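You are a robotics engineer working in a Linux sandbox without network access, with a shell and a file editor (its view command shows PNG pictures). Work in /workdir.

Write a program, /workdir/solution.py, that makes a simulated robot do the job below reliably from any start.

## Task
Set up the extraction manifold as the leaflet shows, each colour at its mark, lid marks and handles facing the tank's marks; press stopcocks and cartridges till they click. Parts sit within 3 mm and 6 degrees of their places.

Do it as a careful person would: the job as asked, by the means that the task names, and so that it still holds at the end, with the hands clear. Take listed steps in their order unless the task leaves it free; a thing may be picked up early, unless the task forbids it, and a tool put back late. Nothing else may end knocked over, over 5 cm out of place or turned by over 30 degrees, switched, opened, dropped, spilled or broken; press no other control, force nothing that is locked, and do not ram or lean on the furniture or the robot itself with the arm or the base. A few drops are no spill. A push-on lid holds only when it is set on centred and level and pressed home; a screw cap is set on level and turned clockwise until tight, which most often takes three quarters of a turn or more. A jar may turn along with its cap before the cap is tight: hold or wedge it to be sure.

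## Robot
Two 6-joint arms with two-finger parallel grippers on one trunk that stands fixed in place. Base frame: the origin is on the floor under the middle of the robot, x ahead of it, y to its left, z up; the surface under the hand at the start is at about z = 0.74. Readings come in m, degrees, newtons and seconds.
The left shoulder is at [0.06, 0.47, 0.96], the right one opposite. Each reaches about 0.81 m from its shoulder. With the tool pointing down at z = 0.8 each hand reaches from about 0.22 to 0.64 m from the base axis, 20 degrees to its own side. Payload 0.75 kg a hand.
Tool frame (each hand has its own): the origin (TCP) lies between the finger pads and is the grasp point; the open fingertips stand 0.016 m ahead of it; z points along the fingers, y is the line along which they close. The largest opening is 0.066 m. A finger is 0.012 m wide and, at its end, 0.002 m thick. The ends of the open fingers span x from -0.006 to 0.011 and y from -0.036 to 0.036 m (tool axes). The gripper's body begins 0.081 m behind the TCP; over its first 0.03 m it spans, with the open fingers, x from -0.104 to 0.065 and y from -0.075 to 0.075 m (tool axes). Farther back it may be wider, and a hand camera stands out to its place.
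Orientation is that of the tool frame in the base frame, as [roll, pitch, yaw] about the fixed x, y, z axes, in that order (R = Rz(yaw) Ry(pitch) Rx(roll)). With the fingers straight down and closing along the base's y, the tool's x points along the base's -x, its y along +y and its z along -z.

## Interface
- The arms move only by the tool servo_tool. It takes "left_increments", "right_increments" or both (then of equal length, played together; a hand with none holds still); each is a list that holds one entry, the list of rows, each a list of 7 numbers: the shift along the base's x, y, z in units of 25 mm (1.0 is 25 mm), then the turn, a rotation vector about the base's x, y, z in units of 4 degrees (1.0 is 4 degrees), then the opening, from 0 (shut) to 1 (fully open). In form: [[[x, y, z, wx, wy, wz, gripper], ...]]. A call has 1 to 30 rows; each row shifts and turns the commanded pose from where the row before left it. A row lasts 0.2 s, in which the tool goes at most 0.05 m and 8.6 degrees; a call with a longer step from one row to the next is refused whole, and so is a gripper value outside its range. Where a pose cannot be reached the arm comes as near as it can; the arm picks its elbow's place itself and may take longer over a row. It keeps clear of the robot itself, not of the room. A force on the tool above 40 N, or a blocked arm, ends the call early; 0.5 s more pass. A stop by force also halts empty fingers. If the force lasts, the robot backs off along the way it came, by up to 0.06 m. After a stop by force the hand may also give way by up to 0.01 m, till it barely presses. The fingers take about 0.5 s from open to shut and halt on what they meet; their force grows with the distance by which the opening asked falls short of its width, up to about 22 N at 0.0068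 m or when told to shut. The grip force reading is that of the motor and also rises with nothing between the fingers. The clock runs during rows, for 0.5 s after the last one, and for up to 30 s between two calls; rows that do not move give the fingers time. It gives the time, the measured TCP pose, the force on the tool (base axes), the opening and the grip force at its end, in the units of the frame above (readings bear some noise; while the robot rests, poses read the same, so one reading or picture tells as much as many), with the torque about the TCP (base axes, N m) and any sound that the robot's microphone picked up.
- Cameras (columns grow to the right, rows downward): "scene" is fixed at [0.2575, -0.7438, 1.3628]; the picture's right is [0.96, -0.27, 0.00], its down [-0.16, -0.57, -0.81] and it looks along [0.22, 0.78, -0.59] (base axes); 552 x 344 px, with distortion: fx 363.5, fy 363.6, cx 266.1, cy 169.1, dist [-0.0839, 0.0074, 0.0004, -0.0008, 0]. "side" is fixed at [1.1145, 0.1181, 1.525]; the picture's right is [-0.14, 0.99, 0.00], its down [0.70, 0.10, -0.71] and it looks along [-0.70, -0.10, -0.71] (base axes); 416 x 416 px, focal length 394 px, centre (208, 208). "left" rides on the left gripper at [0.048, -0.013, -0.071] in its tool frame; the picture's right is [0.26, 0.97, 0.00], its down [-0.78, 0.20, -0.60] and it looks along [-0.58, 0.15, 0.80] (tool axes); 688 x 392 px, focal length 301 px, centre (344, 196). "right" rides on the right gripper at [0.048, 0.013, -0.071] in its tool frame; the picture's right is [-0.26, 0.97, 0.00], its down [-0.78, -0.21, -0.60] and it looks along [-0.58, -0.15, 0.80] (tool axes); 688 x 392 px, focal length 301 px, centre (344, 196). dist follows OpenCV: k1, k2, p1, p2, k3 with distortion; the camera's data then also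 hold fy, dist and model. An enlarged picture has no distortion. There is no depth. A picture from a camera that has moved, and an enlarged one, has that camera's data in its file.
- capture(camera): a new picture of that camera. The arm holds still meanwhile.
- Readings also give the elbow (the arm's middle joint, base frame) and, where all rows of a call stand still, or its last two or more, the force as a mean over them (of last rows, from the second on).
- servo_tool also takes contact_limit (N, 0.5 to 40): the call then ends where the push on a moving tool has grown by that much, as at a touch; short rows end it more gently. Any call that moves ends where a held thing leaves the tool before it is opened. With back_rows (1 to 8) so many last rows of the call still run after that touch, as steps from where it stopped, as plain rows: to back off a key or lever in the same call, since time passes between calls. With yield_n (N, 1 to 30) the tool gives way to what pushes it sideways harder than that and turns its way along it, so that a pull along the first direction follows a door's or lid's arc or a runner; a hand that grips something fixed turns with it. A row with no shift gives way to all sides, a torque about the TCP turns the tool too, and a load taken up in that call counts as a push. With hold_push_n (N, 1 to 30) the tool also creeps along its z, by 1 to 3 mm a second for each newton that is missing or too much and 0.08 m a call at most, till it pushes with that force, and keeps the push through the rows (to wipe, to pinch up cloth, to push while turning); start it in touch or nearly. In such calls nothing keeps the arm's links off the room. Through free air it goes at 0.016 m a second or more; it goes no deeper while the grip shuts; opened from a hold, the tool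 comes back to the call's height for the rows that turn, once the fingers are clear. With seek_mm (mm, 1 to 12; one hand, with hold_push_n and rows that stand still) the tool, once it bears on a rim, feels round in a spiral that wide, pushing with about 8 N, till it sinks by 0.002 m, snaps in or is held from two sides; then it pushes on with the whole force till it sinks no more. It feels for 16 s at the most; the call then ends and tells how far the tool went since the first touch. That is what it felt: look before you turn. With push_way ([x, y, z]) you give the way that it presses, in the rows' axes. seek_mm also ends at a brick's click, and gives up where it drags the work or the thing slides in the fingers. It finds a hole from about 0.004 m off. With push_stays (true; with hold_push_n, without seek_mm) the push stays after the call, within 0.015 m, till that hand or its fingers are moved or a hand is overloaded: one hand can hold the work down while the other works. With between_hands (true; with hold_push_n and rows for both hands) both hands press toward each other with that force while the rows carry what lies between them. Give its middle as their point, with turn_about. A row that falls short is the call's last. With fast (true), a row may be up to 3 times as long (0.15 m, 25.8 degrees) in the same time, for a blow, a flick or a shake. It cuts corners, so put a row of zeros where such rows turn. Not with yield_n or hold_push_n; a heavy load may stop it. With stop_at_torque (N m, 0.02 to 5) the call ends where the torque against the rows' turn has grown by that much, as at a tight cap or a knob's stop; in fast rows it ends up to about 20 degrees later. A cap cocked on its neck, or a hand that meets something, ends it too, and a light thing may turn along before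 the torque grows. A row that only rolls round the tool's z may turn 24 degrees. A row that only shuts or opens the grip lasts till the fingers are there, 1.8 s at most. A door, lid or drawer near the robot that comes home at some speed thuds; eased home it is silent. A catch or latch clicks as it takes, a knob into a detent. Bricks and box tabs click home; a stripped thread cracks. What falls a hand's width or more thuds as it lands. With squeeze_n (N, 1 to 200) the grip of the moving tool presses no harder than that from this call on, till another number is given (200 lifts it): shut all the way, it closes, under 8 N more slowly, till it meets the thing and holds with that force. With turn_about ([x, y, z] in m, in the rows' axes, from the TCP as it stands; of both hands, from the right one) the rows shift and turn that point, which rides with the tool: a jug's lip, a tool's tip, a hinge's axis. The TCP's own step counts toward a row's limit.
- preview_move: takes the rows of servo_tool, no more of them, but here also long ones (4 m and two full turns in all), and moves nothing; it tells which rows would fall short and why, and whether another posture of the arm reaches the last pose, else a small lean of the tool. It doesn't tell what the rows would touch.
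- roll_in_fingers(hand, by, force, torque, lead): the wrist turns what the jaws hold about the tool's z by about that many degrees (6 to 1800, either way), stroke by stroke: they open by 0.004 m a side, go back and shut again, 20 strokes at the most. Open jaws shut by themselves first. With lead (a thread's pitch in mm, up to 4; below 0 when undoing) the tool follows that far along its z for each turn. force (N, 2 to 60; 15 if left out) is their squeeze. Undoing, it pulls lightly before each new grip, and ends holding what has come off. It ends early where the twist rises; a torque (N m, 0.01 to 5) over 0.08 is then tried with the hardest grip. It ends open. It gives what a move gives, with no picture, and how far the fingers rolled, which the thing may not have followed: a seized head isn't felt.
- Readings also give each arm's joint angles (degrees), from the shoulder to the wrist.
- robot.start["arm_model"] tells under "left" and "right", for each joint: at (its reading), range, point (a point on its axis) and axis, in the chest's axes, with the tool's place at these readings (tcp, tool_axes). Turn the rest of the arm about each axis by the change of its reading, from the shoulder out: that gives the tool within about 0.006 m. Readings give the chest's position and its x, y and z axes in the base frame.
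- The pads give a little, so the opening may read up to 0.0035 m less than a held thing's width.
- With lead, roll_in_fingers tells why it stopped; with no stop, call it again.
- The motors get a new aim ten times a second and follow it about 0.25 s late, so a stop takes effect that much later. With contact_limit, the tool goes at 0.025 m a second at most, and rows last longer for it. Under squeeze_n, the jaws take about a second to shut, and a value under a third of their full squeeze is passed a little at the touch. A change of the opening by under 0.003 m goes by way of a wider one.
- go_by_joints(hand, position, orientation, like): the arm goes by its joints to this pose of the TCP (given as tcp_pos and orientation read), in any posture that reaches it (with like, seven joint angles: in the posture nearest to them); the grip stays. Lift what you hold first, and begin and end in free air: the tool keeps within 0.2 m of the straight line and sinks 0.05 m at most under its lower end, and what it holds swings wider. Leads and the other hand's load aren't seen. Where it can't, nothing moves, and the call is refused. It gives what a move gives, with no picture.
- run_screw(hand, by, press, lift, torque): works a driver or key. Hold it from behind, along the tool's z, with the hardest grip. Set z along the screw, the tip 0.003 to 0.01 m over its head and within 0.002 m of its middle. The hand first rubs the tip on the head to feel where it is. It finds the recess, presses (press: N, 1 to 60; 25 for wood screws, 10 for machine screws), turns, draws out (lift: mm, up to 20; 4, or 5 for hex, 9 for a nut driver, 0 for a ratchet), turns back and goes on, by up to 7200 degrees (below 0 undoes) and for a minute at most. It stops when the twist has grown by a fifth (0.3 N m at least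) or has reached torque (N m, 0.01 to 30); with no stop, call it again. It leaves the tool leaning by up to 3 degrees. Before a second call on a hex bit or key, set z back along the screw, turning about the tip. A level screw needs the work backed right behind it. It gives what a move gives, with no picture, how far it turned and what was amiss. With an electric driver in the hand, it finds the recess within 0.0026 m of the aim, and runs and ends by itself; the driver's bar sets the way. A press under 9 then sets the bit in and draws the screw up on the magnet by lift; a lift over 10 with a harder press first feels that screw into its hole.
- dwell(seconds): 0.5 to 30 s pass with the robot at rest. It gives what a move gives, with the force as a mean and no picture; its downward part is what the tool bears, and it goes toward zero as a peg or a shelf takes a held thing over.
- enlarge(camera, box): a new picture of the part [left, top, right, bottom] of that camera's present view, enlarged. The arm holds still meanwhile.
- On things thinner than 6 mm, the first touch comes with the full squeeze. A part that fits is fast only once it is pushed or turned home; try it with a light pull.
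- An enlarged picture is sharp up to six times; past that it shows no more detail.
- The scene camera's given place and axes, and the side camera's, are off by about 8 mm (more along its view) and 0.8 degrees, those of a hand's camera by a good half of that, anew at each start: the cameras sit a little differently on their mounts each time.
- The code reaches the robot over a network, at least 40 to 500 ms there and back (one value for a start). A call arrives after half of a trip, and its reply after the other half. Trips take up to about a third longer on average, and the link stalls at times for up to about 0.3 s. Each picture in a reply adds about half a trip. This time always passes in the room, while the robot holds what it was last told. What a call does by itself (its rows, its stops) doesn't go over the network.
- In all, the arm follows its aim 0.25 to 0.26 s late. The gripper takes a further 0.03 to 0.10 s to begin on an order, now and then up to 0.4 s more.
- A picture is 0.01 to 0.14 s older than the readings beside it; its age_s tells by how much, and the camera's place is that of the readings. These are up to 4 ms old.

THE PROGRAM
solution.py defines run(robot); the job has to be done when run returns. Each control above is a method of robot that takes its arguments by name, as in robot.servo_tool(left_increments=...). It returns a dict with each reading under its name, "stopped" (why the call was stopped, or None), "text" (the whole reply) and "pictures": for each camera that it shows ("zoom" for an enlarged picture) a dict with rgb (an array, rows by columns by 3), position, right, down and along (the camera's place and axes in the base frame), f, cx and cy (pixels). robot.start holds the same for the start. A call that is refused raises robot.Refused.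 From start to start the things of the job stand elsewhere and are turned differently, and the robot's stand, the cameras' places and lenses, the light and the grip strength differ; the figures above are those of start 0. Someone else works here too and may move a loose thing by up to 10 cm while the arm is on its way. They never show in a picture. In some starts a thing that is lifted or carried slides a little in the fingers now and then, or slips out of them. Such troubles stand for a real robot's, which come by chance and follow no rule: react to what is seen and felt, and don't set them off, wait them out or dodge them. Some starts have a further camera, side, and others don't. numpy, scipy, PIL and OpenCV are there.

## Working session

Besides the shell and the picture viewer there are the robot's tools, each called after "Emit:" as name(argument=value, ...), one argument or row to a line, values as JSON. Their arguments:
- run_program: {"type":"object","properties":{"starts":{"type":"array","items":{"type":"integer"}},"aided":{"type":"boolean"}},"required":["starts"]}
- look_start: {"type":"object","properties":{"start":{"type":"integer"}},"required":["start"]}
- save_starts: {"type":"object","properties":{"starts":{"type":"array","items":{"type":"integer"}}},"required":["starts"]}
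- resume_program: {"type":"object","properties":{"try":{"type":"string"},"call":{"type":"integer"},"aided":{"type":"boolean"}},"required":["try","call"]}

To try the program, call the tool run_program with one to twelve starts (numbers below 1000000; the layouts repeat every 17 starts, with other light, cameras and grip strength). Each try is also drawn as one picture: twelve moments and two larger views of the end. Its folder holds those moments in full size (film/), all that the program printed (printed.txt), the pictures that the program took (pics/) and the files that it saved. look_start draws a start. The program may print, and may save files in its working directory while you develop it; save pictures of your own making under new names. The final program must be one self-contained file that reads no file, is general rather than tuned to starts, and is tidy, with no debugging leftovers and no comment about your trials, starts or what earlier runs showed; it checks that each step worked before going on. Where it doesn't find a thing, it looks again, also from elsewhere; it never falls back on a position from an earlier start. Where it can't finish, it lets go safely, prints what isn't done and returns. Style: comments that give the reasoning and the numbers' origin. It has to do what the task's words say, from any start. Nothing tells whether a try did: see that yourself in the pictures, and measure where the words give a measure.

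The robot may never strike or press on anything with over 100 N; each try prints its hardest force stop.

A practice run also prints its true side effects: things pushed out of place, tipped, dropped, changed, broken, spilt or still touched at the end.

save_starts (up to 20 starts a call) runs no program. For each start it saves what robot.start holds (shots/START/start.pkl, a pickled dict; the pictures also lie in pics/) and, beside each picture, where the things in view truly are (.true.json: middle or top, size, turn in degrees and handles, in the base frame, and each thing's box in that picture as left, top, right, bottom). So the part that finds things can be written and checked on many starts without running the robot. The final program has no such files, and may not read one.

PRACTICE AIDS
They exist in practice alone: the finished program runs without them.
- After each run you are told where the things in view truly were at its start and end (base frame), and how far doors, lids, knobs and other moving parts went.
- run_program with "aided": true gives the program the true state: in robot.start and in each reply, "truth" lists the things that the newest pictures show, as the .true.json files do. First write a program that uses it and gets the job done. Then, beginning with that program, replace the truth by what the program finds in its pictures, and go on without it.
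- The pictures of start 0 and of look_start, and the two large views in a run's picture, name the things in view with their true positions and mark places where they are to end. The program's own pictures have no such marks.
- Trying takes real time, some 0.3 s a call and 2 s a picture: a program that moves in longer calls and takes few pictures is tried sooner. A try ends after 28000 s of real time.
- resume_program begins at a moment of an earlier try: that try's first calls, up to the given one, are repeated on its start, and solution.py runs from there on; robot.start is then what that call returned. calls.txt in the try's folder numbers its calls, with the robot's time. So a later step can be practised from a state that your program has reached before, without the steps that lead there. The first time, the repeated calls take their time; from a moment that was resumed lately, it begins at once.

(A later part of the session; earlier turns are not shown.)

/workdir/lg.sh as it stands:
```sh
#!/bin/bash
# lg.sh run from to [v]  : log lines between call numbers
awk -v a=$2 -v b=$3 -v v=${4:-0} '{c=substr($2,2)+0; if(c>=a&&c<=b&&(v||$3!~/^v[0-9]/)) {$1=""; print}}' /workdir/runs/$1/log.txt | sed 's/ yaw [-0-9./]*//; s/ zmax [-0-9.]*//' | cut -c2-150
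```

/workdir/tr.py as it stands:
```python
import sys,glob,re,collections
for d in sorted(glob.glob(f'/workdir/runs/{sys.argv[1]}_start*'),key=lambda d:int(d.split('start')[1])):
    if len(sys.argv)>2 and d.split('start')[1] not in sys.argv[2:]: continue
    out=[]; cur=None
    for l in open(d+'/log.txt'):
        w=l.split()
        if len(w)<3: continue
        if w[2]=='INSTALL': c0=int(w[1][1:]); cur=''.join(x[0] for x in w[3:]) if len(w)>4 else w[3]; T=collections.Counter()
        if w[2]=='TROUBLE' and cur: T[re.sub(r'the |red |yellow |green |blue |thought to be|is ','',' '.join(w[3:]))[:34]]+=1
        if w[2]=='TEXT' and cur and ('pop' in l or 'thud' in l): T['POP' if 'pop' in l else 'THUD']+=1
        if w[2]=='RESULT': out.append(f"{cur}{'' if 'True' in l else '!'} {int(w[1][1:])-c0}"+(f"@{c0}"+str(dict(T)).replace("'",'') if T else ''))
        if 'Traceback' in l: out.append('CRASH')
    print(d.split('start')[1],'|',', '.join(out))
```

Emit:
run_program(
  starts=[19,20,22,23,24,27,28,29,30,32],
  aided=true,
)

```text
start 19: the program ran to its end; ended at 1319 s after 723 calls; force stops 0; side effects: none; picture: runs/024_start19/film.png
truly, at the start (base frame, m): glass manifold tank middle [0.51, -0.06, 0.795], turned -94.0 degrees; white tube rack middle [0.326, 0.319, 0.79], turned -86.0 degrees; manifold lid middle [0.557, 0.25, 0.768], turned -90.0 degrees; red collection tube middle [0.4, 0.224, 0.789], turned -90.0 degrees; yellow collection tube middle [0.4, 0.328, 0.789], turned -90.0 degrees; green collection tube middle [0.4, 0.172, 0.789], turned -90.0 degrees; blue collection tube middle [0.4, 0.276, 0.789], turned -90.0 degrees; red stopcock middle [0.297, -0.219, 0.75], turned -119.0 degrees; red extraction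 cartridge middle [0.607, -0.314, 0.749], turned -1.0 degrees; yellow stopcock middle [0.419, -0.061, 0.75], turned 61.0 degrees; yellow extraction cartridge middle [0.49, -0.267, 0.757], turned 126.0 degrees; green stopcock middle [0.295, -0.36, 0.75], turned -62.0 degrees; green extraction cartridge middle [0.582, -0.361, 0.752], turned -92.0 degrees; blue stopcock middle [0.603, -0.041, 0.75], turned -159.0 degrees; blue extraction cartridge middle [0.326, -0.299, 0.749], turned 45.0 degrees; manifold tube board middle [0.475, 0.25, 0.756], turned -90.0 degrees
truly, at the end (base frame, m): glass manifold tank middle [0.476, -0.05, 0.795], turned -116.0 degrees; white tube rack middle [0.481, -0.036, 0.801], turned 64.0 degrees; manifold lid middle [0.482, -0.037, 0.848], turned -116.0 degrees; red collection tube middle [0.507, 0.019, 0.801], turned -69.0 degrees; yellow collection tube middle [0.49, -0.017, 0.801], turned -37.0 degrees; green collection tube middle [0.472, -0.053, 0.801], turned -179.0 degrees; blue collection tube middle [0.453, -0.089, 0.801], turned 167.0 degrees; red stopcock middle [0.506, 0.018, 0.877], turned -117.0 degrees; red extraction cartridge middle [0.509, 0.017, 0.921], turned 142.0 degrees; yellow stopcock middle [0.488, -0.017, 0.877], turned -116.0 degrees; yellow extraction cartridge middle [0.491, -0.019, 0.921], turned 89.0 degrees; green stopcock middle [0.47, -0.053, 0.877], turned -115.0 degrees; green extraction cartridge middle [0.473, -0.055, 0.921], turned 115.0 degrees; blue stopcock middle [0.452, -0.089, 0.877], turned -114.0 degrees; blue extraction cartridge middle [0.456, -0.091, 0.921], turned 59.0 degrees; manifold cartridge board middle [0.476, -0.352, 0.759], turned -92.0 degrees
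seated 14 missing 0 723 290 2312 198 335

start 20: the program ran to its end; ended at 1832 s after 943 calls; force stops 0; side effects: none; picture: runs/024_start20/film.png
truly, at the start (base frame, m): glass manifold tank middle [0.57, -0.05, 0.795], turned -90.0 degrees; white tube rack middle [0.449, 0.02, 0.789], turned -79.0 degrees; manifold lid middle [0.607, 0.25, 0.768], turned -90.0 degrees; red collection tube middle [0.45, 0.224, 0.789], turned -90.0 degrees; yellow collection tube middle [0.45, 0.328, 0.789], turned -90.0 degrees; green collection tube middle [0.45, 0.172, 0.789], turned -90.0 degrees; blue collection tube middle [0.45, 0.276, 0.789], turned -90.0 degrees; red stopcock middle [0.52, -0.48, 0.75], turned -11.0 degrees; red extraction cartridge middle [0.69, -0.155, 0.749], turned -166.0 degrees; yellow stopcock middle [0.568, -0.507, 0.75], turned -51.0 degrees; yellow extraction cartridge middle [0.407, -0.305, 0.749], turned -133.0 degrees; green stopcock middle [0.639, -0.452, 0.75], turned -90.0 degrees; green extraction cartridge middle [0.606, -0.248, 0.756], turned 27.0 degrees; blue stopcock middle [0.628, -0.388, 0.747], turned 138.0 degrees; blue extraction cartridge middle [0.426, -0.437, 0.749], turned -169.0 degrees; manifold tube board middle [0.525, 0.25, 0.756], turned -90.0 degrees
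truly, at the end (base frame, m): glass manifold tank middle [0.54, -0.047, 0.795], turned -102.0 degrees; white tube rack middle [0.544, -0.032, 0.801], turned -102.0 degrees; manifold lid middle [0.542, -0.032, 0.848], turned -102.0 degrees; red collection tube middle [0.557, 0.027, 0.801], turned 164.0 degrees; yellow collection tube middle [0.548, -0.013, 0.801], turned 153.0 degrees; green collection tube middle [0.54, -0.051, 0.801], turned -167.0 degrees; blue collection tube middle [0.531, -0.091, 0.801], turned -167.0 degrees; red stopcock middle [0.551, 0.027, 0.877], turned -101.0 degrees; red extraction cartridge middle [0.554, 0.027, 0.921], turned 137.0 degrees; yellow stopcock middle [0.542, -0.012, 0.877], turned -101.0 degrees; yellow extraction cartridge middle [0.546, -0.012, 0.921], turned 136.0 degrees; green stopcock middle [0.534, -0.051, 0.877], turned -99.0 degrees; green extraction cartridge middle [0.538, -0.052, 0.921], turned 104.0 degrees; blue stopcock middle [0.526, -0.09, 0.877], turned -103.0 degrees; blue extraction cartridge middle [0.529, -0.091, 0.921], turned -148.0 degrees; manifold cartridge board middle [0.525, -0.36, 0.759], turned -90.0 degrees
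seated 14 missing 0 943 311 3146 273 329

start 22: the program ran to its end; ended at 1923 s after 889 calls; force stops 0; side effects: none; picture: runs/024_start22/film.png
truly, at the start (base frame, m): glass manifold tank middle [0.586, 0.041, 0.795], turned -97.0 degrees; white tube rack middle [0.525, 0.35, 0.793], turned -90.0 degrees; manifold lid middle [0.607, 0.35, 0.768], turned -90.0 degrees; red collection tube middle [0.45, 0.324, 0.789], turned -90.0 degrees; yellow collection tube middle [0.45, 0.428, 0.789], turned -90.0 degrees; green collection tube middle [0.45, 0.272, 0.789], turned -90.0 degrees; blue collection tube middle [0.45, 0.376, 0.789], turned -90.0 degrees; red stopcock middle [0.623, -0.385, 0.75], turned -129.0 degrees; red extraction cartridge middle [0.644, -0.291, 0.749], turned 96.0 degrees; yellow stopcock middle [0.62, -0.223, 0.751], turned -59.0 degrees; yellow extraction cartridge middle [0.628, -0.144, 0.749], turned 43.0 degrees; green stopcock middle [0.408, -0.043, 0.75], turned -161.0 degrees; green extraction cartridge middle [0.631, -0.329, 0.752], turned -118.0 degrees; blue stopcock middle [0.363, -0.328, 0.75], turned -39.0 degrees; blue extraction cartridge middle [0.455, -0.104, 0.749], turned -64.0 degrees; manifold tube board middle [0.525, 0.35, 0.756], turned -90.0 degrees
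truly, at the end (base frame, m): glass manifold tank middle [0.587, 0.041, 0.795], turned -98.0 degrees; white tube rack middle [0.589, 0.057, 0.801], turned -98.0 degrees; manifold lid middle [0.59, 0.058, 0.848], turned -98.0 degrees; red collection tube middle [0.597, 0.116, 0.801], turned -52.0 degrees; yellow collection tube middle [0.593, 0.076, 0.801], turned -160.0 degrees; green collection tube middle [0.587, 0.037, 0.801], turned -139.0 degrees; blue collection tube middle [0.581, -0.002, 0.801], turned 160.0 degrees; red stopcock middle [0.594, 0.118, 0.877], turned -99.0 degrees; red extraction cartridge middle [0.598, 0.117, 0.921], turned -34.0 degrees; yellow stopcock middle [0.589, 0.078, 0.877], turned -100.0 degrees; yellow extraction cartridge middle [0.592, 0.078, 0.921], turned -48.0 degrees; green stopcock middle [0.583, 0.039, 0.877], turned -98.0 degrees; green extraction cartridge middle [0.587, 0.038, 0.921], turned 150.0 degrees; blue stopcock middle [0.578, -0.001, 0.877], turned -97.0 degrees; blue extraction cartridge middle [0.582, -0.002, 0.921], turned 96.0 degrees; manifold tube board middle [0.525, 0.35, 0.756], turned -90.0 degrees
seated 14 missing 0 889 325 3014 208 334

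start 23: the program ran to its end; ended at 1197 s after 673 calls; force stops 0; side effects: none; picture: runs/024_start23/film.png
truly, at the start (base frame, m): glass manifold tank middle [0.436, 0.009, 0.795], turned -13.0 degrees; white tube rack middle [0.425, 0.3, 0.793], turned -90.0 degrees; manifold lid middle [0.507, 0.3, 0.768], turned -90.0 degrees; red collection tube middle [0.35, 0.274, 0.789], turned -90.0 degrees; yellow collection tube middle [0.35, 0.378, 0.789], turned -90.0 degrees; green collection tube middle [0.35, 0.222, 0.789], turned -90.0 degrees; blue collection tube middle [0.35, 0.326, 0.789], turned -90.0 degrees; red stopcock middle [0.303, -0.197, 0.75], turned 0.0 degrees; red extraction cartridge middle [0.529, -0.335, 0.749], turned -13.0 degrees; yellow stopcock middle [0.296, -0.4, 0.75], turned -113.0 degrees; yellow extraction cartridge middle [0.357, -0.153, 0.749], turned 21.0 degrees; green stopcock middle [0.53, -0.093, 0.75], turned -158.0 degrees; green extraction cartridge middle [0.596, -0.145, 0.749], turned -4.0 degrees; blue stopcock middle [0.546, -0.203, 0.75], turned 110.0 degrees; blue extraction cartridge middle [0.484, -0.458, 0.749], turned -20.0 degrees; manifold tube board middle [0.425, 0.3, 0.756], turned -90.0 degrees
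truly, at the end (base frame, m): glass manifold tank middle [0.436, 0.009, 0.795], turned -13.0 degrees; white tube rack middle [0.419, 0.011, 0.801], turned 167.0 degrees; manifold lid middle [0.421, 0.011, 0.848], turned -13.0 degrees; red collection tube middle [0.36, 0.025, 0.801], turned -150.0 degrees; yellow collection tube middle [0.399, 0.016, 0.801], turned -175.0 degrees; green collection tube middle [0.438, 0.007, 0.801], turned -132.0 degrees; red stopcock middle [0.362, 0.021, 0.877], turned -13.0 degrees; red extraction cartridge middle [0.363, 0.025, 0.921], turned -143.0 degrees; yellow stopcock middle [0.401, 0.012, 0.877], turned -13.0 degrees; yellow extraction cartridge middle [0.402, 0.016, 0.921], turned -149.0 degrees; green stopcock middle [0.44, 0.003, 0.877], turned -14.0 degrees; green extraction cartridge middle [0.441, 0.007, 0.921], turned 165.0 degrees; blue stopcock middle [0.479, -0.006, 0.877], turned -12.0 degrees; blue extraction cartridge middle [0.479, -0.002, 0.921], turned 166.0 degrees; manifold cartridge board middle [0.425, -0.31, 0.759], turned -90.0 degrees; manifold tube board middle [0.425, 0.3, 0.756], turned -90.0 degrees
seated 14 missing 0 673 261 2107 186 330

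start 24: the program ran to its end; ended at 1481 s after 807 calls; force stops 0; side effects: none; picture: runs/024_start24/film.png
truly, at the start (base frame, m): glass manifold tank middle [0.411, -0.06, 0.795], turned -88.0 degrees; white tube rack middle [0.445, 0.311, 0.793], turned -91.0 degrees; manifold lid middle [0.557, 0.25, 0.768], turned -90.0 degrees; red collection tube middle [0.4, 0.224, 0.789], turned -90.0 degrees; yellow collection tube middle [0.4, 0.328, 0.789], turned -90.0 degrees; green collection tube middle [0.4, 0.172, 0.789], turned -90.0 degrees; blue collection tube middle [0.4, 0.276, 0.789], turned -90.0 degrees; red stopcock middle [0.342, -0.322, 0.75], turned 109.0 degrees; red extraction cartridge middle [0.641, -0.366, 0.749], turned -155.0 degrees; yellow stopcock middle [0.47, -0.22, 0.75], turned -105.0 degrees; yellow extraction cartridge middle [0.308, -0.238, 0.749], turned 126.0 degrees; green stopcock middle [0.534, -0.257, 0.75], turned -8.0 degrees; green extraction cartridge middle [0.342, -0.45, 0.749], turned -61.0 degrees; blue stopcock middle [0.517, -0.033, 0.75], turned 47.0 degrees; blue extraction cartridge middle [0.37, -0.293, 0.749], turned -6.0 degrees; manifold tube board middle [0.475, 0.25, 0.756], turned -90.0 degrees
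truly, at the end (base frame, m): glass manifold tank middle [0.411, -0.06, 0.795], turned -87.0 degrees; white tube rack middle [0.408, -0.042, 0.801], turned -87.0 degrees; manifold lid middle [0.41, -0.044, 0.848], turned -87.0 degrees; red stopcock middle [0.403, 0.015, 0.877], turned -85.0 degrees; red extraction cartridge middle [0.407, 0.016, 0.921], turned -141.0 degrees; yellow stopcock middle [0.405, -0.024, 0.877], turned -89.0 degrees; yellow extraction cartridge middle [0.409, -0.024, 0.921], turned 99.0 degrees; green stopcock middle [0.407, -0.064, 0.877], turned -90.0 degrees; green extraction cartridge middle [0.411, -0.064, 0.921], turned 62.0 degrees; blue stopcock middle [0.409, -0.104, 0.877], turned -89.0 degrees; blue extraction cartridge middle [0.413, -0.104, 0.921], turned 91.0 degrees; manifold cartridge board middle [0.492, -0.4, 0.759], turned -87.0 degrees; manifold tube board middle [0.475, 0.25, 0.756], turned -90.0 degrees
seated 14 missing 0 807 296 2532 203 334

start 27: the program ran to its end; ended at 6523 s after 1256 calls; force stops 0; side effects: none; picture: runs/024_start27/film.png
truly, at the start (base frame, m): glass manifold tank middle [0.361, 0.04, 0.795], turned -68.0 degrees; white tube rack middle [0.375, 0.35, 0.793], turned -90.0 degrees; manifold lid middle [0.457, 0.35, 0.768], turned -90.0 degrees; red collection tube middle [0.3, 0.324, 0.789], turned -90.0 degrees; yellow collection tube middle [0.3, 0.428, 0.789], turned -90.0 degrees; green collection tube middle [0.3, 0.272, 0.789], turned -90.0 degrees; blue collection tube middle [0.3, 0.376, 0.789], turned -90.0 degrees; red stopcock middle [0.52, -0.276, 0.75], turned 3.0 degrees; red extraction cartridge middle [0.303, -0.424, 0.749], turned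 -123.0 degrees; yellow stopcock middle [0.307, -0.194, 0.757], turned 112.0 degrees; yellow extraction cartridge middle [0.529, -0.399, 0.749], turned 18.0 degrees; green stopcock middle [0.371, -0.36, 0.757], turned 32.0 degrees; green extraction cartridge middle [0.358, -0.406, 0.749], turned 84.0 degrees; blue stopcock middle [0.283, -0.123, 0.747], turned 88.0 degrees; blue extraction cartridge middle [0.495, 0.091, 0.749], turned 9.0 degrees; manifold cartridge board middle [0.375, -0.26, 0.759], turned -90.0 degrees
truly, at the end (base frame, m): glass manifold tank middle [0.361, 0.04, 0.795], turned -68.0 degrees; white tube rack middle [0.353, 0.054, 0.801], turned 112.0 degrees; manifold lid middle [0.355, 0.055, 0.848], turned -68.0 degrees; red collection tube middle [0.331, 0.11, 0.801], turned -55.0 degrees; yellow collection tube middle [0.346, 0.072, 0.801], turned -67.0 degrees; green collection tube middle [0.362, 0.035, 0.801], turned -37.0 degrees; blue collection tube middle [0.376, -0.002, 0.801], turned -56.0 degrees; red stopcock middle [0.329, 0.109, 0.877], turned -69.0 degrees; red extraction cartridge middle [0.303, -0.424, 0.749], turned -123.0 degrees; yellow stopcock middle [0.307, -0.194, 0.757], turned 112.0 degrees; yellow extraction cartridge middle [0.529, -0.399, 0.749], turned 18.0 degrees; green stopcock middle [0.359, 0.035, 0.877], turned -68.0 degrees; green extraction cartridge middle [0.358, -0.406, 0.749], turned 84.0 degrees; blue stopcock middle [0.374, -0.002, 0.877], turned -69.0 degrees; blue extraction cartridge middle [0.495, 0.091, 0.749], turned 9.0 degrees; manifold tube board middle [0.375, 0.35, 0.756], turned -90.0 degrees
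seated 9 missing 0 1256 801 10945 5427 334

start 28: the program ran to its end; ended at 1909 s after 865 calls; force stops 0; side effects: none; picture: runs/024_start28/film.png
truly, at the start (base frame, m): glass manifold tank middle [0.612, 0.096, 0.795], turned -84.0 degrees; white tube rack middle [0.525, 0.4, 0.793], turned -90.0 degrees; manifold lid middle [0.607, 0.4, 0.768], turned -90.0 degrees; red collection tube middle [0.45, 0.374, 0.789], turned -90.0 degrees; yellow collection tube middle [0.45, 0.478, 0.789], turned -90.0 degrees; green collection tube middle [0.45, 0.322, 0.789], turned -90.0 degrees; blue collection tube middle [0.45, 0.426, 0.789], turned -90.0 degrees; red stopcock middle [0.651, -0.206, 0.75], turned 115.0 degrees; red extraction cartridge middle [0.53, -0.272, 0.757], turned 150.0 degrees; yellow stopcock middle [0.433, -0.362, 0.75], turned 52.0 degrees; yellow extraction cartridge middle [0.396, -0.094, 0.749], turned -144.0 degrees; green stopcock middle [0.474, 0.144, 0.75], turned 11.0 degrees; green extraction cartridge middle [0.581, -0.348, 0.749], turned -66.0 degrees; blue stopcock middle [0.703, -0.26, 0.75], turned 91.0 degrees; blue extraction cartridge middle [0.644, -0.089, 0.749], turned -120.0 degrees; manifold tube board middle [0.525, 0.4, 0.756], turned -90.0 degrees
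truly, at the end (base frame, m): glass manifold tank middle [0.612, 0.096, 0.795], turned -84.0 degrees; white tube rack middle [0.608, 0.111, 0.801], turned -84.0 degrees; manifold lid middle [0.61, 0.113, 0.848], turned -84.0 degrees; red collection tube middle [0.603, 0.17, 0.801], turned -68.0 degrees; yellow collection tube middle [0.607, 0.13, 0.801], turned -126.0 degrees; green collection tube middle [0.61, 0.091, 0.801], turned -148.0 degrees; blue collection tube middle [0.615, 0.05, 0.801], turned 159.0 degrees; red stopcock middle [0.6, 0.172, 0.877], turned -85.0 degrees; red extraction cartridge middle [0.603, 0.172, 0.921], turned -165.0 degrees; yellow stopcock middle [0.604, 0.132, 0.877], turned -84.0 degrees; yellow extraction cartridge middle [0.608, 0.133, 0.921], turned 37.0 degrees; green stopcock middle [0.608, 0.093, 0.877], turned -85.0 degrees; green extraction cartridge middle [0.612, 0.093, 0.921], turned 20.0 degrees; blue stopcock middle [0.612, 0.053, 0.878], turned -87.0 degrees; blue extraction cartridge middle [0.615, 0.053, 0.922], turned 103.0 degrees; manifold tube board middle [0.525, 0.4, 0.756], turned -90.0 degrees
seated 14 missing 0 865 324 2967 231 330

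start 29: the program ran to its end; ended at 1475 s after 770 calls; force stops 0; side effects: none; picture: runs/024_start29/film.png
truly, at the start (base frame, m): glass manifold tank middle [0.465, 0.041, 0.795], turned 107.0 degrees; white tube rack middle [0.416, 0.383, 0.793], turned 97.0 degrees; manifold lid middle [0.507, 0.35, 0.768], turned -90.0 degrees; red collection tube middle [0.35, 0.324, 0.789], turned -90.0 degrees; yellow collection tube middle [0.35, 0.428, 0.789], turned -90.0 degrees; green collection tube middle [0.35, 0.272, 0.789], turned -90.0 degrees; blue collection tube middle [0.35, 0.376, 0.789], turned -90.0 degrees; red stopcock middle [0.322, -0.309, 0.747], turned 122.0 degrees; red extraction cartridge middle [0.559, -0.351, 0.749], turned 23.0 degrees; yellow stopcock middle [0.281, 0.064, 0.75], turned -174.0 degrees; yellow extraction cartridge middle [0.383, -0.404, 0.749], turned 55.0 degrees; green stopcock middle [0.427, -0.254, 0.757], turned 31.0 degrees; green extraction cartridge middle [0.34, -0.035, 0.749], turned 77.0 degrees; blue stopcock middle [0.321, -0.209, 0.747], turned 10.0 degrees; blue extraction cartridge middle [0.321, -0.378, 0.749], turned 7.0 degrees; manifold tube board middle [0.425, 0.35, 0.756], turned -90.0 degrees
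truly, at the end (base frame, m): glass manifold tank middle [0.465, 0.041, 0.795], turned 107.0 degrees; white tube rack middle [0.471, 0.028, 0.801], turned 107.0 degrees; manifold lid middle [0.469, 0.025, 0.848], turned 107.0 degrees; red collection tube middle [0.488, -0.03, 0.801], turned -66.0 degrees; blue collection tube middle [0.454, 0.086, 0.801], turned -68.0 degrees; red stopcock middle [0.49, -0.032, 0.877], turned 104.0 degrees; red extraction cartridge middle [0.486, -0.033, 0.921], turned 141.0 degrees; yellow stopcock middle [0.478, 0.007, 0.877], turned 109.0 degrees; yellow extraction cartridge middle [0.475, 0.005, 0.921], turned 75.0 degrees; green stopcock middle [0.467, 0.045, 0.877], turned 108.0 degrees; green extraction cartridge middle [0.463, 0.044, 0.921], turned 90.0 degrees; blue stopcock middle [0.455, 0.083, 0.877], turned 108.0 degrees; blue extraction cartridge middle [0.452, 0.082, 0.921], turned 52.0 degrees; manifold tube board middle [0.425, 0.35, 0.756], turned -90.0 degrees; manifold cartridge board middle [0.425, -0.26, 0.759], turned -90.0 degrees
seated 14 missing 0 770 298 2437 202 331

start 30: the program ran to its end; ended at 1247 s after 709 calls; force stops 0; side effects: none; picture: runs/024_start30/film.png
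truly, at the start (base frame, m): glass manifold tank middle [0.43, 0.048, 0.795], turned 167.0 degrees; white tube rack middle [0.49, 0.398, 0.793], turned -90.0 degrees; manifold lid middle [0.557, 0.35, 0.768], turned -90.0 degrees; red collection tube middle [0.4, 0.324, 0.789], turned -90.0 degrees; yellow collection tube middle [0.4, 0.428, 0.789], turned -90.0 degrees; green collection tube middle [0.4, 0.272, 0.789], turned -90.0 degrees; blue collection tube middle [0.4, 0.376, 0.789], turned -90.0 degrees; red stopcock middle [0.402, -0.267, 0.757], turned 113.0 degrees; red extraction cartridge middle [0.361, -0.236, 0.751], turned -92.0 degrees; yellow stopcock middle [0.493, -0.412, 0.75], turned -172.0 degrees; yellow extraction cartridge middle [0.51, -0.385, 0.749], turned 84.0 degrees; green stopcock middle [0.469, -0.257, 0.757], turned -32.0 degrees; green extraction cartridge middle [0.501, -0.108, 0.749], turned 25.0 degrees; blue stopcock middle [0.638, -0.137, 0.75], turned 71.0 degrees; blue extraction cartridge middle [0.597, -0.324, 0.749], turned 94.0 degrees; manifold cartridge board middle [0.475, -0.26, 0.759], turned -90.0 degrees
truly, at the end (base frame, m): glass manifold tank middle [0.43, 0.048, 0.795], turned 167.0 degrees; white tube rack middle [0.446, 0.043, 0.801], turned 166.0 degrees; manifold lid middle [0.446, 0.044, 0.848], turned 167.0 degrees; red collection tube middle [0.504, 0.029, 0.801], turned -149.0 degrees; yellow collection tube middle [0.465, 0.039, 0.801], turned -179.0 degrees; green collection tube middle [0.427, 0.048, 0.801], turned -152.0 degrees; blue collection tube middle [0.389, 0.057, 0.801], turned -162.0 degrees; red stopcock middle [0.505, 0.033, 0.877], turned 167.0 degrees; red extraction cartridge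 middle [0.504, 0.03, 0.921], turned 149.0 degrees; yellow stopcock middle [0.466, 0.043, 0.877], turned 166.0 degrees; yellow extraction cartridge middle [0.465, 0.039, 0.921], turned 83.0 degrees; green stopcock middle [0.427, 0.052, 0.877], turned 167.0 degrees; green extraction cartridge middle [0.426, 0.048, 0.921], turned 91.0 degrees; blue stopcock middle [0.388, 0.061, 0.877], turned 165.0 degrees; blue extraction cartridge middle [0.387, 0.057, 0.921], turned 79.0 degrees; manifold tube board middle [0.475, 0.35, 0.756], turned -90.0 degrees
seated 14 missing 0 709 293 2158 172 328

start 32: the program crashed; ended at 970 s after 468 calls; force stops 0; side effects: none; picture: runs/024_start32/film.png
truly, at the start (base frame, m): glass manifold tank middle [0.573, -0.065, 0.795], turned 88.0 degrees; white tube rack middle [0.467, 0.262, 0.793], turned 87.0 degrees; manifold lid middle [0.557, 0.25, 0.768], turned -90.0 degrees; red collection tube middle [0.4, 0.224, 0.789], turned -90.0 degrees; yellow collection tube middle [0.4, 0.328, 0.789], turned -90.0 degrees; green collection tube middle [0.4, 0.172, 0.789], turned -90.0 degrees; blue collection tube middle [0.4, 0.276, 0.789], turned -90.0 degrees; red stopcock middle [0.571, -0.405, 0.757], turned 58.0 degrees; red extraction cartridge middle [0.455, -0.079, 0.749], turned 88.0 degrees; yellow stopcock middle [0.337, -0.226, 0.75], turned 171.0 degrees; yellow extraction cartridge middle [0.54, -0.457, 0.756], turned -161.0 degrees; green stopcock middle [0.665, -0.357, 0.75], turned 69.0 degrees; green extraction cartridge middle [0.376, -0.291, 0.749], turned -168.0 degrees; blue stopcock middle [0.39, -0.111, 0.75], turned -7.0 degrees; blue extraction cartridge middle [0.467,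 -0.494, 0.752], turned 136.0 degrees; manifold tube board middle [0.475, 0.25, 0.756], turned -90.0 degrees
truly, at the end (base frame, m): glass manifold tank middle [0.573, -0.065, 0.795], turned 88.0 degrees; white tube rack middle [0.572, -0.08, 0.801], turned 88.0 degrees; manifold lid middle [0.537, 0.212, 0.766], turned -99.0 degrees; red collection tube middle [0.569, -0.139, 0.801], turned 73.0 degrees; yellow collection tube middle [0.571, -0.099, 0.801], turned -135.0 degrees; green collection tube middle [0.573, -0.06, 0.801], turned -155.0 degrees; blue collection tube middle [0.574, -0.02, 0.801], turned 173.0 degrees; red stopcock middle [0.571, -0.405, 0.757], turned 58.0 degrees; red extraction cartridge middle [0.455, -0.079, 0.749], turned 88.0 degrees; yellow stopcock middle [0.337, -0.226, 0.75], turned 171.0 degrees; yellow extraction cartridge middle [0.54, -0.457, 0.756], turned -161.0 degrees; green stopcock middle [0.665, -0.357, 0.75], turned 69.0 degrees; green extraction cartridge middle [0.376, -0.291, 0.749], turned -168.0 degrees; blue stopcock middle [0.39, -0.111, 0.75], turned -7.0 degrees; blue extraction cartridge middle [0.467, -0.494, 0.752], turned 136.0 degrees; manifold tube board middle [0.475, 0.25, 0.756], turned -90.0 degrees
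de[0], thing.name, f'm{f.merit:.2f} n{f.count}', step_between(thing.pose, f.pose) / U6, versus(thing, f.pose))
                                                                        ~~~~~~~~~~~~^^^^^^^^^^^^^^^^^^^^
  File "solution.py", line 68, in step_between
    return np.r_[end[:3, 3] - start[:3, 3],
                              ~~~~~^^^^^^^
TypeError: 'NoneType' object is not subscriptable

Traceback (most recent call last):
  File "solution.py", line 2819, in run
    for p in [cell.rack, cell.lid] + cell.small: note('END', p.name, truly(p))
                                                                     ~~~~~^^^
  File "solution.py", line 2748, in truly
    if B[:3, 0] @ part.base.pose[:3, 0] < 0: B = B @ turn(2, np.pi)
                  ~~~~~~~~~~~~~~^^^^^^^
TypeError: 'NoneType' object is not subscriptable
```

```bash
cd /workdir; python3 tr.py 024 | cut -c1-900
```

```text
19 | rack 36, rt 30, yt 30, gt 30, bt 39, lid 49@268{lid not where it was : 2}, rs 50, ys 54, gs 49, bs 83@470{POP: 1}, rc 46, yc 41, gc 38, bc 40
20 | rack 35, rt 31, yt 34, gt 32, bt 48, lid 149@246{lid does not go in: 1}, rs 78, ys 76, gs 93@549{POP: 1}, bs 70, rc 98@712{right hand blocked: 2, POP: 1}, yc 45, gc 42, bc 42
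22 | rack 45, rt 42, yt 27, gt 30, bt 30, lid 175@260{lid does not go in: 1}, rs 81, ys 57, gs 64, bs 53, rc 54, yc 49, gc 47, bc 44
23 | rack 41, rt 29, yt 33, gt 36, bt 39, lid 35, rs 47, ys 46, gs 51, bs 55, rc 45, yc 44, gc 42, bc 43@626{POP: 1}
24 | rack 39, rt 33, yt 26, gt 32, bt 50@221{left arm was stopped: stopped in r: 1}, lid 49, rs 76, ys 79@396{POP: 3}, gs 66, bs 68, rc 45, yc 42@654{POP: 1}, gc 54@696{POP: 2}, bc 53
27 | rack! 62@146{fingers missed rack: 4, rack not where it was : 2, None: 1}, rack 84@208{fingers missed rack: 1, rack not where it was : 1}, rt 27, yt 30, gt 50@349{tube not where it was : 1}, bt 33, lid 32, rs 51, ys! 189@515{stopcock not where it was : 1, None: 1}, gs 62, bs 111, ys! 187@877{None: 1}, ys! 189@1064{None: 1}
28 | rack 51@81{rack not where it was : 1}, rt 28, yt 36, gt 28, bt 30, lid 33, rs 59, ys 50, gs 69@396{POP: 1}, bs 55, rc 50, yc 55@570{POP: 1}, gc! 45@625{POP: 1, stopcock has come out: 1, None: 1}, gs 88@670{stopcock not where it was : 1}, bc 48, gc 54@806{cartridge not where it was : 1}
29 | rack 40, rt 27, yt 32, gt 29, bt 33, lid 36, rs 93, ys 52, gs 41, bs 103, rc 41, yc 44, gc 39, bc 53
30 | rack 31, rt 27, yt 32, gt 30, bt 27, lid 34, rs 69@297{POP: 1}, ys 49, gs 40, bs 57, rc 44, yc 41, gc 49, bc 59@646{POP: 1}
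32 | rack 92@88{rack not where it was : 1, tank not where it was: 1}, rt 38, yt 53, gt 34, bt! 69@305{fingers missed tube: 6, None: 1}, bt 66@374{fingers missed tube: 3}, CRASH
```

```bash
cd /workdir; grep -n -A25 Traceback runs/024_start32/log.txt | cut -c1-170 | head -50; ./lg.sh 024_start32 436 470 1 | head -70
```

```text
725:967s c466 Traceback (most recent call last):
726- File "solution.py", line 2813, in run
727- try: job.assemble(); job.stand_back()
728- ~~~~~~~~~~~~^^
729- File "solution.py", line 2632, in assemble
730- self.install(part)
731- ~~~~~~~~~~~~^^^^^^
732- File "solution.py", line 2793, in install_
733- _install(self, part)
734- ~~~~~~~~^^^^^^^^^^^^
735- File "solution.py", line 2765, in g
736- t = time.process_time(); r = f(self, *a, **k)
737- ~^^^^^^^^^^^^^^^
738- File "solution.py", line 2593, in install
739- self.finder.search([part, part.base])
740- ~~~~~~~~~~~~~~~~~~^^^^^^^^^^^^^^^^^^^
741- File "solution.py", line 1591, in search
742- self.scan(arm)
743- ~~~~~~~~~^^^^^
744- File "solution.py", line 1571, in scan
745- self.spot_large([view], thing, thing.prior)
746- ~~~~~~~~~~~~~~~^^^^^^^^^^^^^^^^^^^^^^^^^^^^
747- File "solution.py", line 1450, in spot_large
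748- if fit.merit > merit and fit.evidence > max(best.evidence, evidence) and self.plausible(thing, fit):
749- ~~~~~~~~~~~~~~^^^^^^^^^^^^
750- File "solution.py", line 1465, in plausible
c437 grip left 21.7 21.6 [0.4 -1.5 0.8]
c440 v89 l blue tube m0.67 n24 [-1.1 0.3 0. 1. 0.4 -0. ] err [-4.6 4.5 0.2] tilt 1.1/0
c440 v89 l rack m0.85 n58 [-0.1 -0.2 -0.1 -0.3 0.1 -0. ] err [-3.7 5. 0.1] tilt 0.3/0
c440 v90 r blue tube m0.68 n39 [1.4 -3.6 0.5 -0. -0.1 -0. ] err [-2.5 1.4 0.8] tilt 0.0/0
c440 v90 r rack m0.64 n74 [2.5 -2.4 0. -0. -0.2 -0.1] err [-1.3 2.6 0.2] tilt 0.1/0
c440 v89 l blue tube m0.67 n23 [-0.7 0.4 0.2 0.4 0.6 0. ] err [-4.7 4.5 0.6] tilt 0.9/0
c440 v89 l rack m0.85 n57 [-0.1 -0.1 0.2 -0.2 0.2 -0. ] err [-3.7 5. 0.1] tilt 0.3/0
c440 v90 r blue tube m0.69 n39 [-0.6 -0.9 0.2 -0.2 0.1 0. ] err [-5. 3.5 0.6] tilt 0.2/0
c440 v90 r rack m0.71 n86 [0.1 0.6 -0.2 0. -0. -0.2] err [-3.7 5.5 -0.3] tilt 0.0/0
c440 v89 l blue tube m0.71 n24 [-0.3 0.3 0. 0.3 0.3 0. ] err [-4.5 4.4 0.4] tilt 0.7/0
c440 v89 l rack m0.86 n57 [-0.1 -0. 0.1 -0.1 0.1 -0. ] err [-3.7 5. 0. ] tilt 0.2/0
c440 v90 r blue tube m0.69 n39 [-0.1 -0.2 0.1 0. -0. -0. ] err [-4.5 4.1 0.5] tilt 0.3/0
c440 v90 r rack m0.72 n86 [0. 0.1 -0. -0. -0.1 -0.1] err [-3.8 5.1 -0.1] tilt 0.1/0
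c440 MEASURE True off [-0.5 -0.4 0.5] ang [0.4 -0.1 0.1] truly [0. 0.1 0. ] tilt 0
c440 RESULT blue tube True truly [0. 0.1 0. ] tilt 0 cpu 8
c440 INSTALL lid
c440 PLAN lid 3.6L(-0,z26 l0) [332.8 -10.4 741.5] cpu 10
c445 v91 l lid m0.95 n164 [0.3 -0.2 0.6 -0.9 0.2 -0.2] err [-4.2 3.5 1.3] tilt 0.8/0
c446 settle left 1 [0.7 -1.2 0.1 -0.2 -0.1 0. ]
c447 settle left 0 [0.3 0.7 0.5 0.2 -0.2 -0. ]
c448 grip left 0.0 0.0 [0.2 -0.6 0.2]
c448 TROUBLE the fingers missed the lid
c449 grip left 10.0 10.1 [0.7 -1.2 -0.2]
c451 grip right 65.9 65.9 [-0.7 0. -0.4]
c451 PLAN lid 4.1L(-1,z26 l10^) [373.7 -5.4 741.5] cpu 11
c455 v92 l lid m0.95 n157 [-0.6 -0.9 -0.4 1.3 0.5 0. ] err [-4.6 2.1 0.9] tilt 0.5/0
c456 settle left 1 [1.2 -0.5 1.4 -0.4 -0.3 0.1]
c460 settle left 3 [-0. 0.6 -2.9 0. -0.1 -0. ]
c461 grip left 0.0 59.4 [-1.3 0.8 -0.1]
c462 TEXT [] stopped in row 9 (left hand): the held thing left the tool; the commanded pose is now the measured one
c462 TROUBLE the left arm was stopped: stopped in row 9 (left hand): the held thing left the tool; the commanded pose is now the measured one
c463 grip right 65.9 65.9 [-0.3 0.3 0.2]
c464 grip left 0.0 0.0 [0.1 0.2 0.1]
c464 LOSE lid get_clear
c465 grip left 10.0 10.1 [-0.2 -0.3 -0.1]
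c466 Traceback (most recent call last):
c468 END rack truly [1.8 0.5 0.4] tilt 0
c468 END lid truly [292.4 45.6 -81.4] tilt 1
c468 END red tube truly [0.9 0.9 0. ] tilt 0
c468 END yellow tube truly [1. 0.3 0. ] tilt 0
c468 END green tube truly [0. -0.3 0. ] tilt 0
c468 END blue tube truly [0. 0.1 0. ] tilt 0
```

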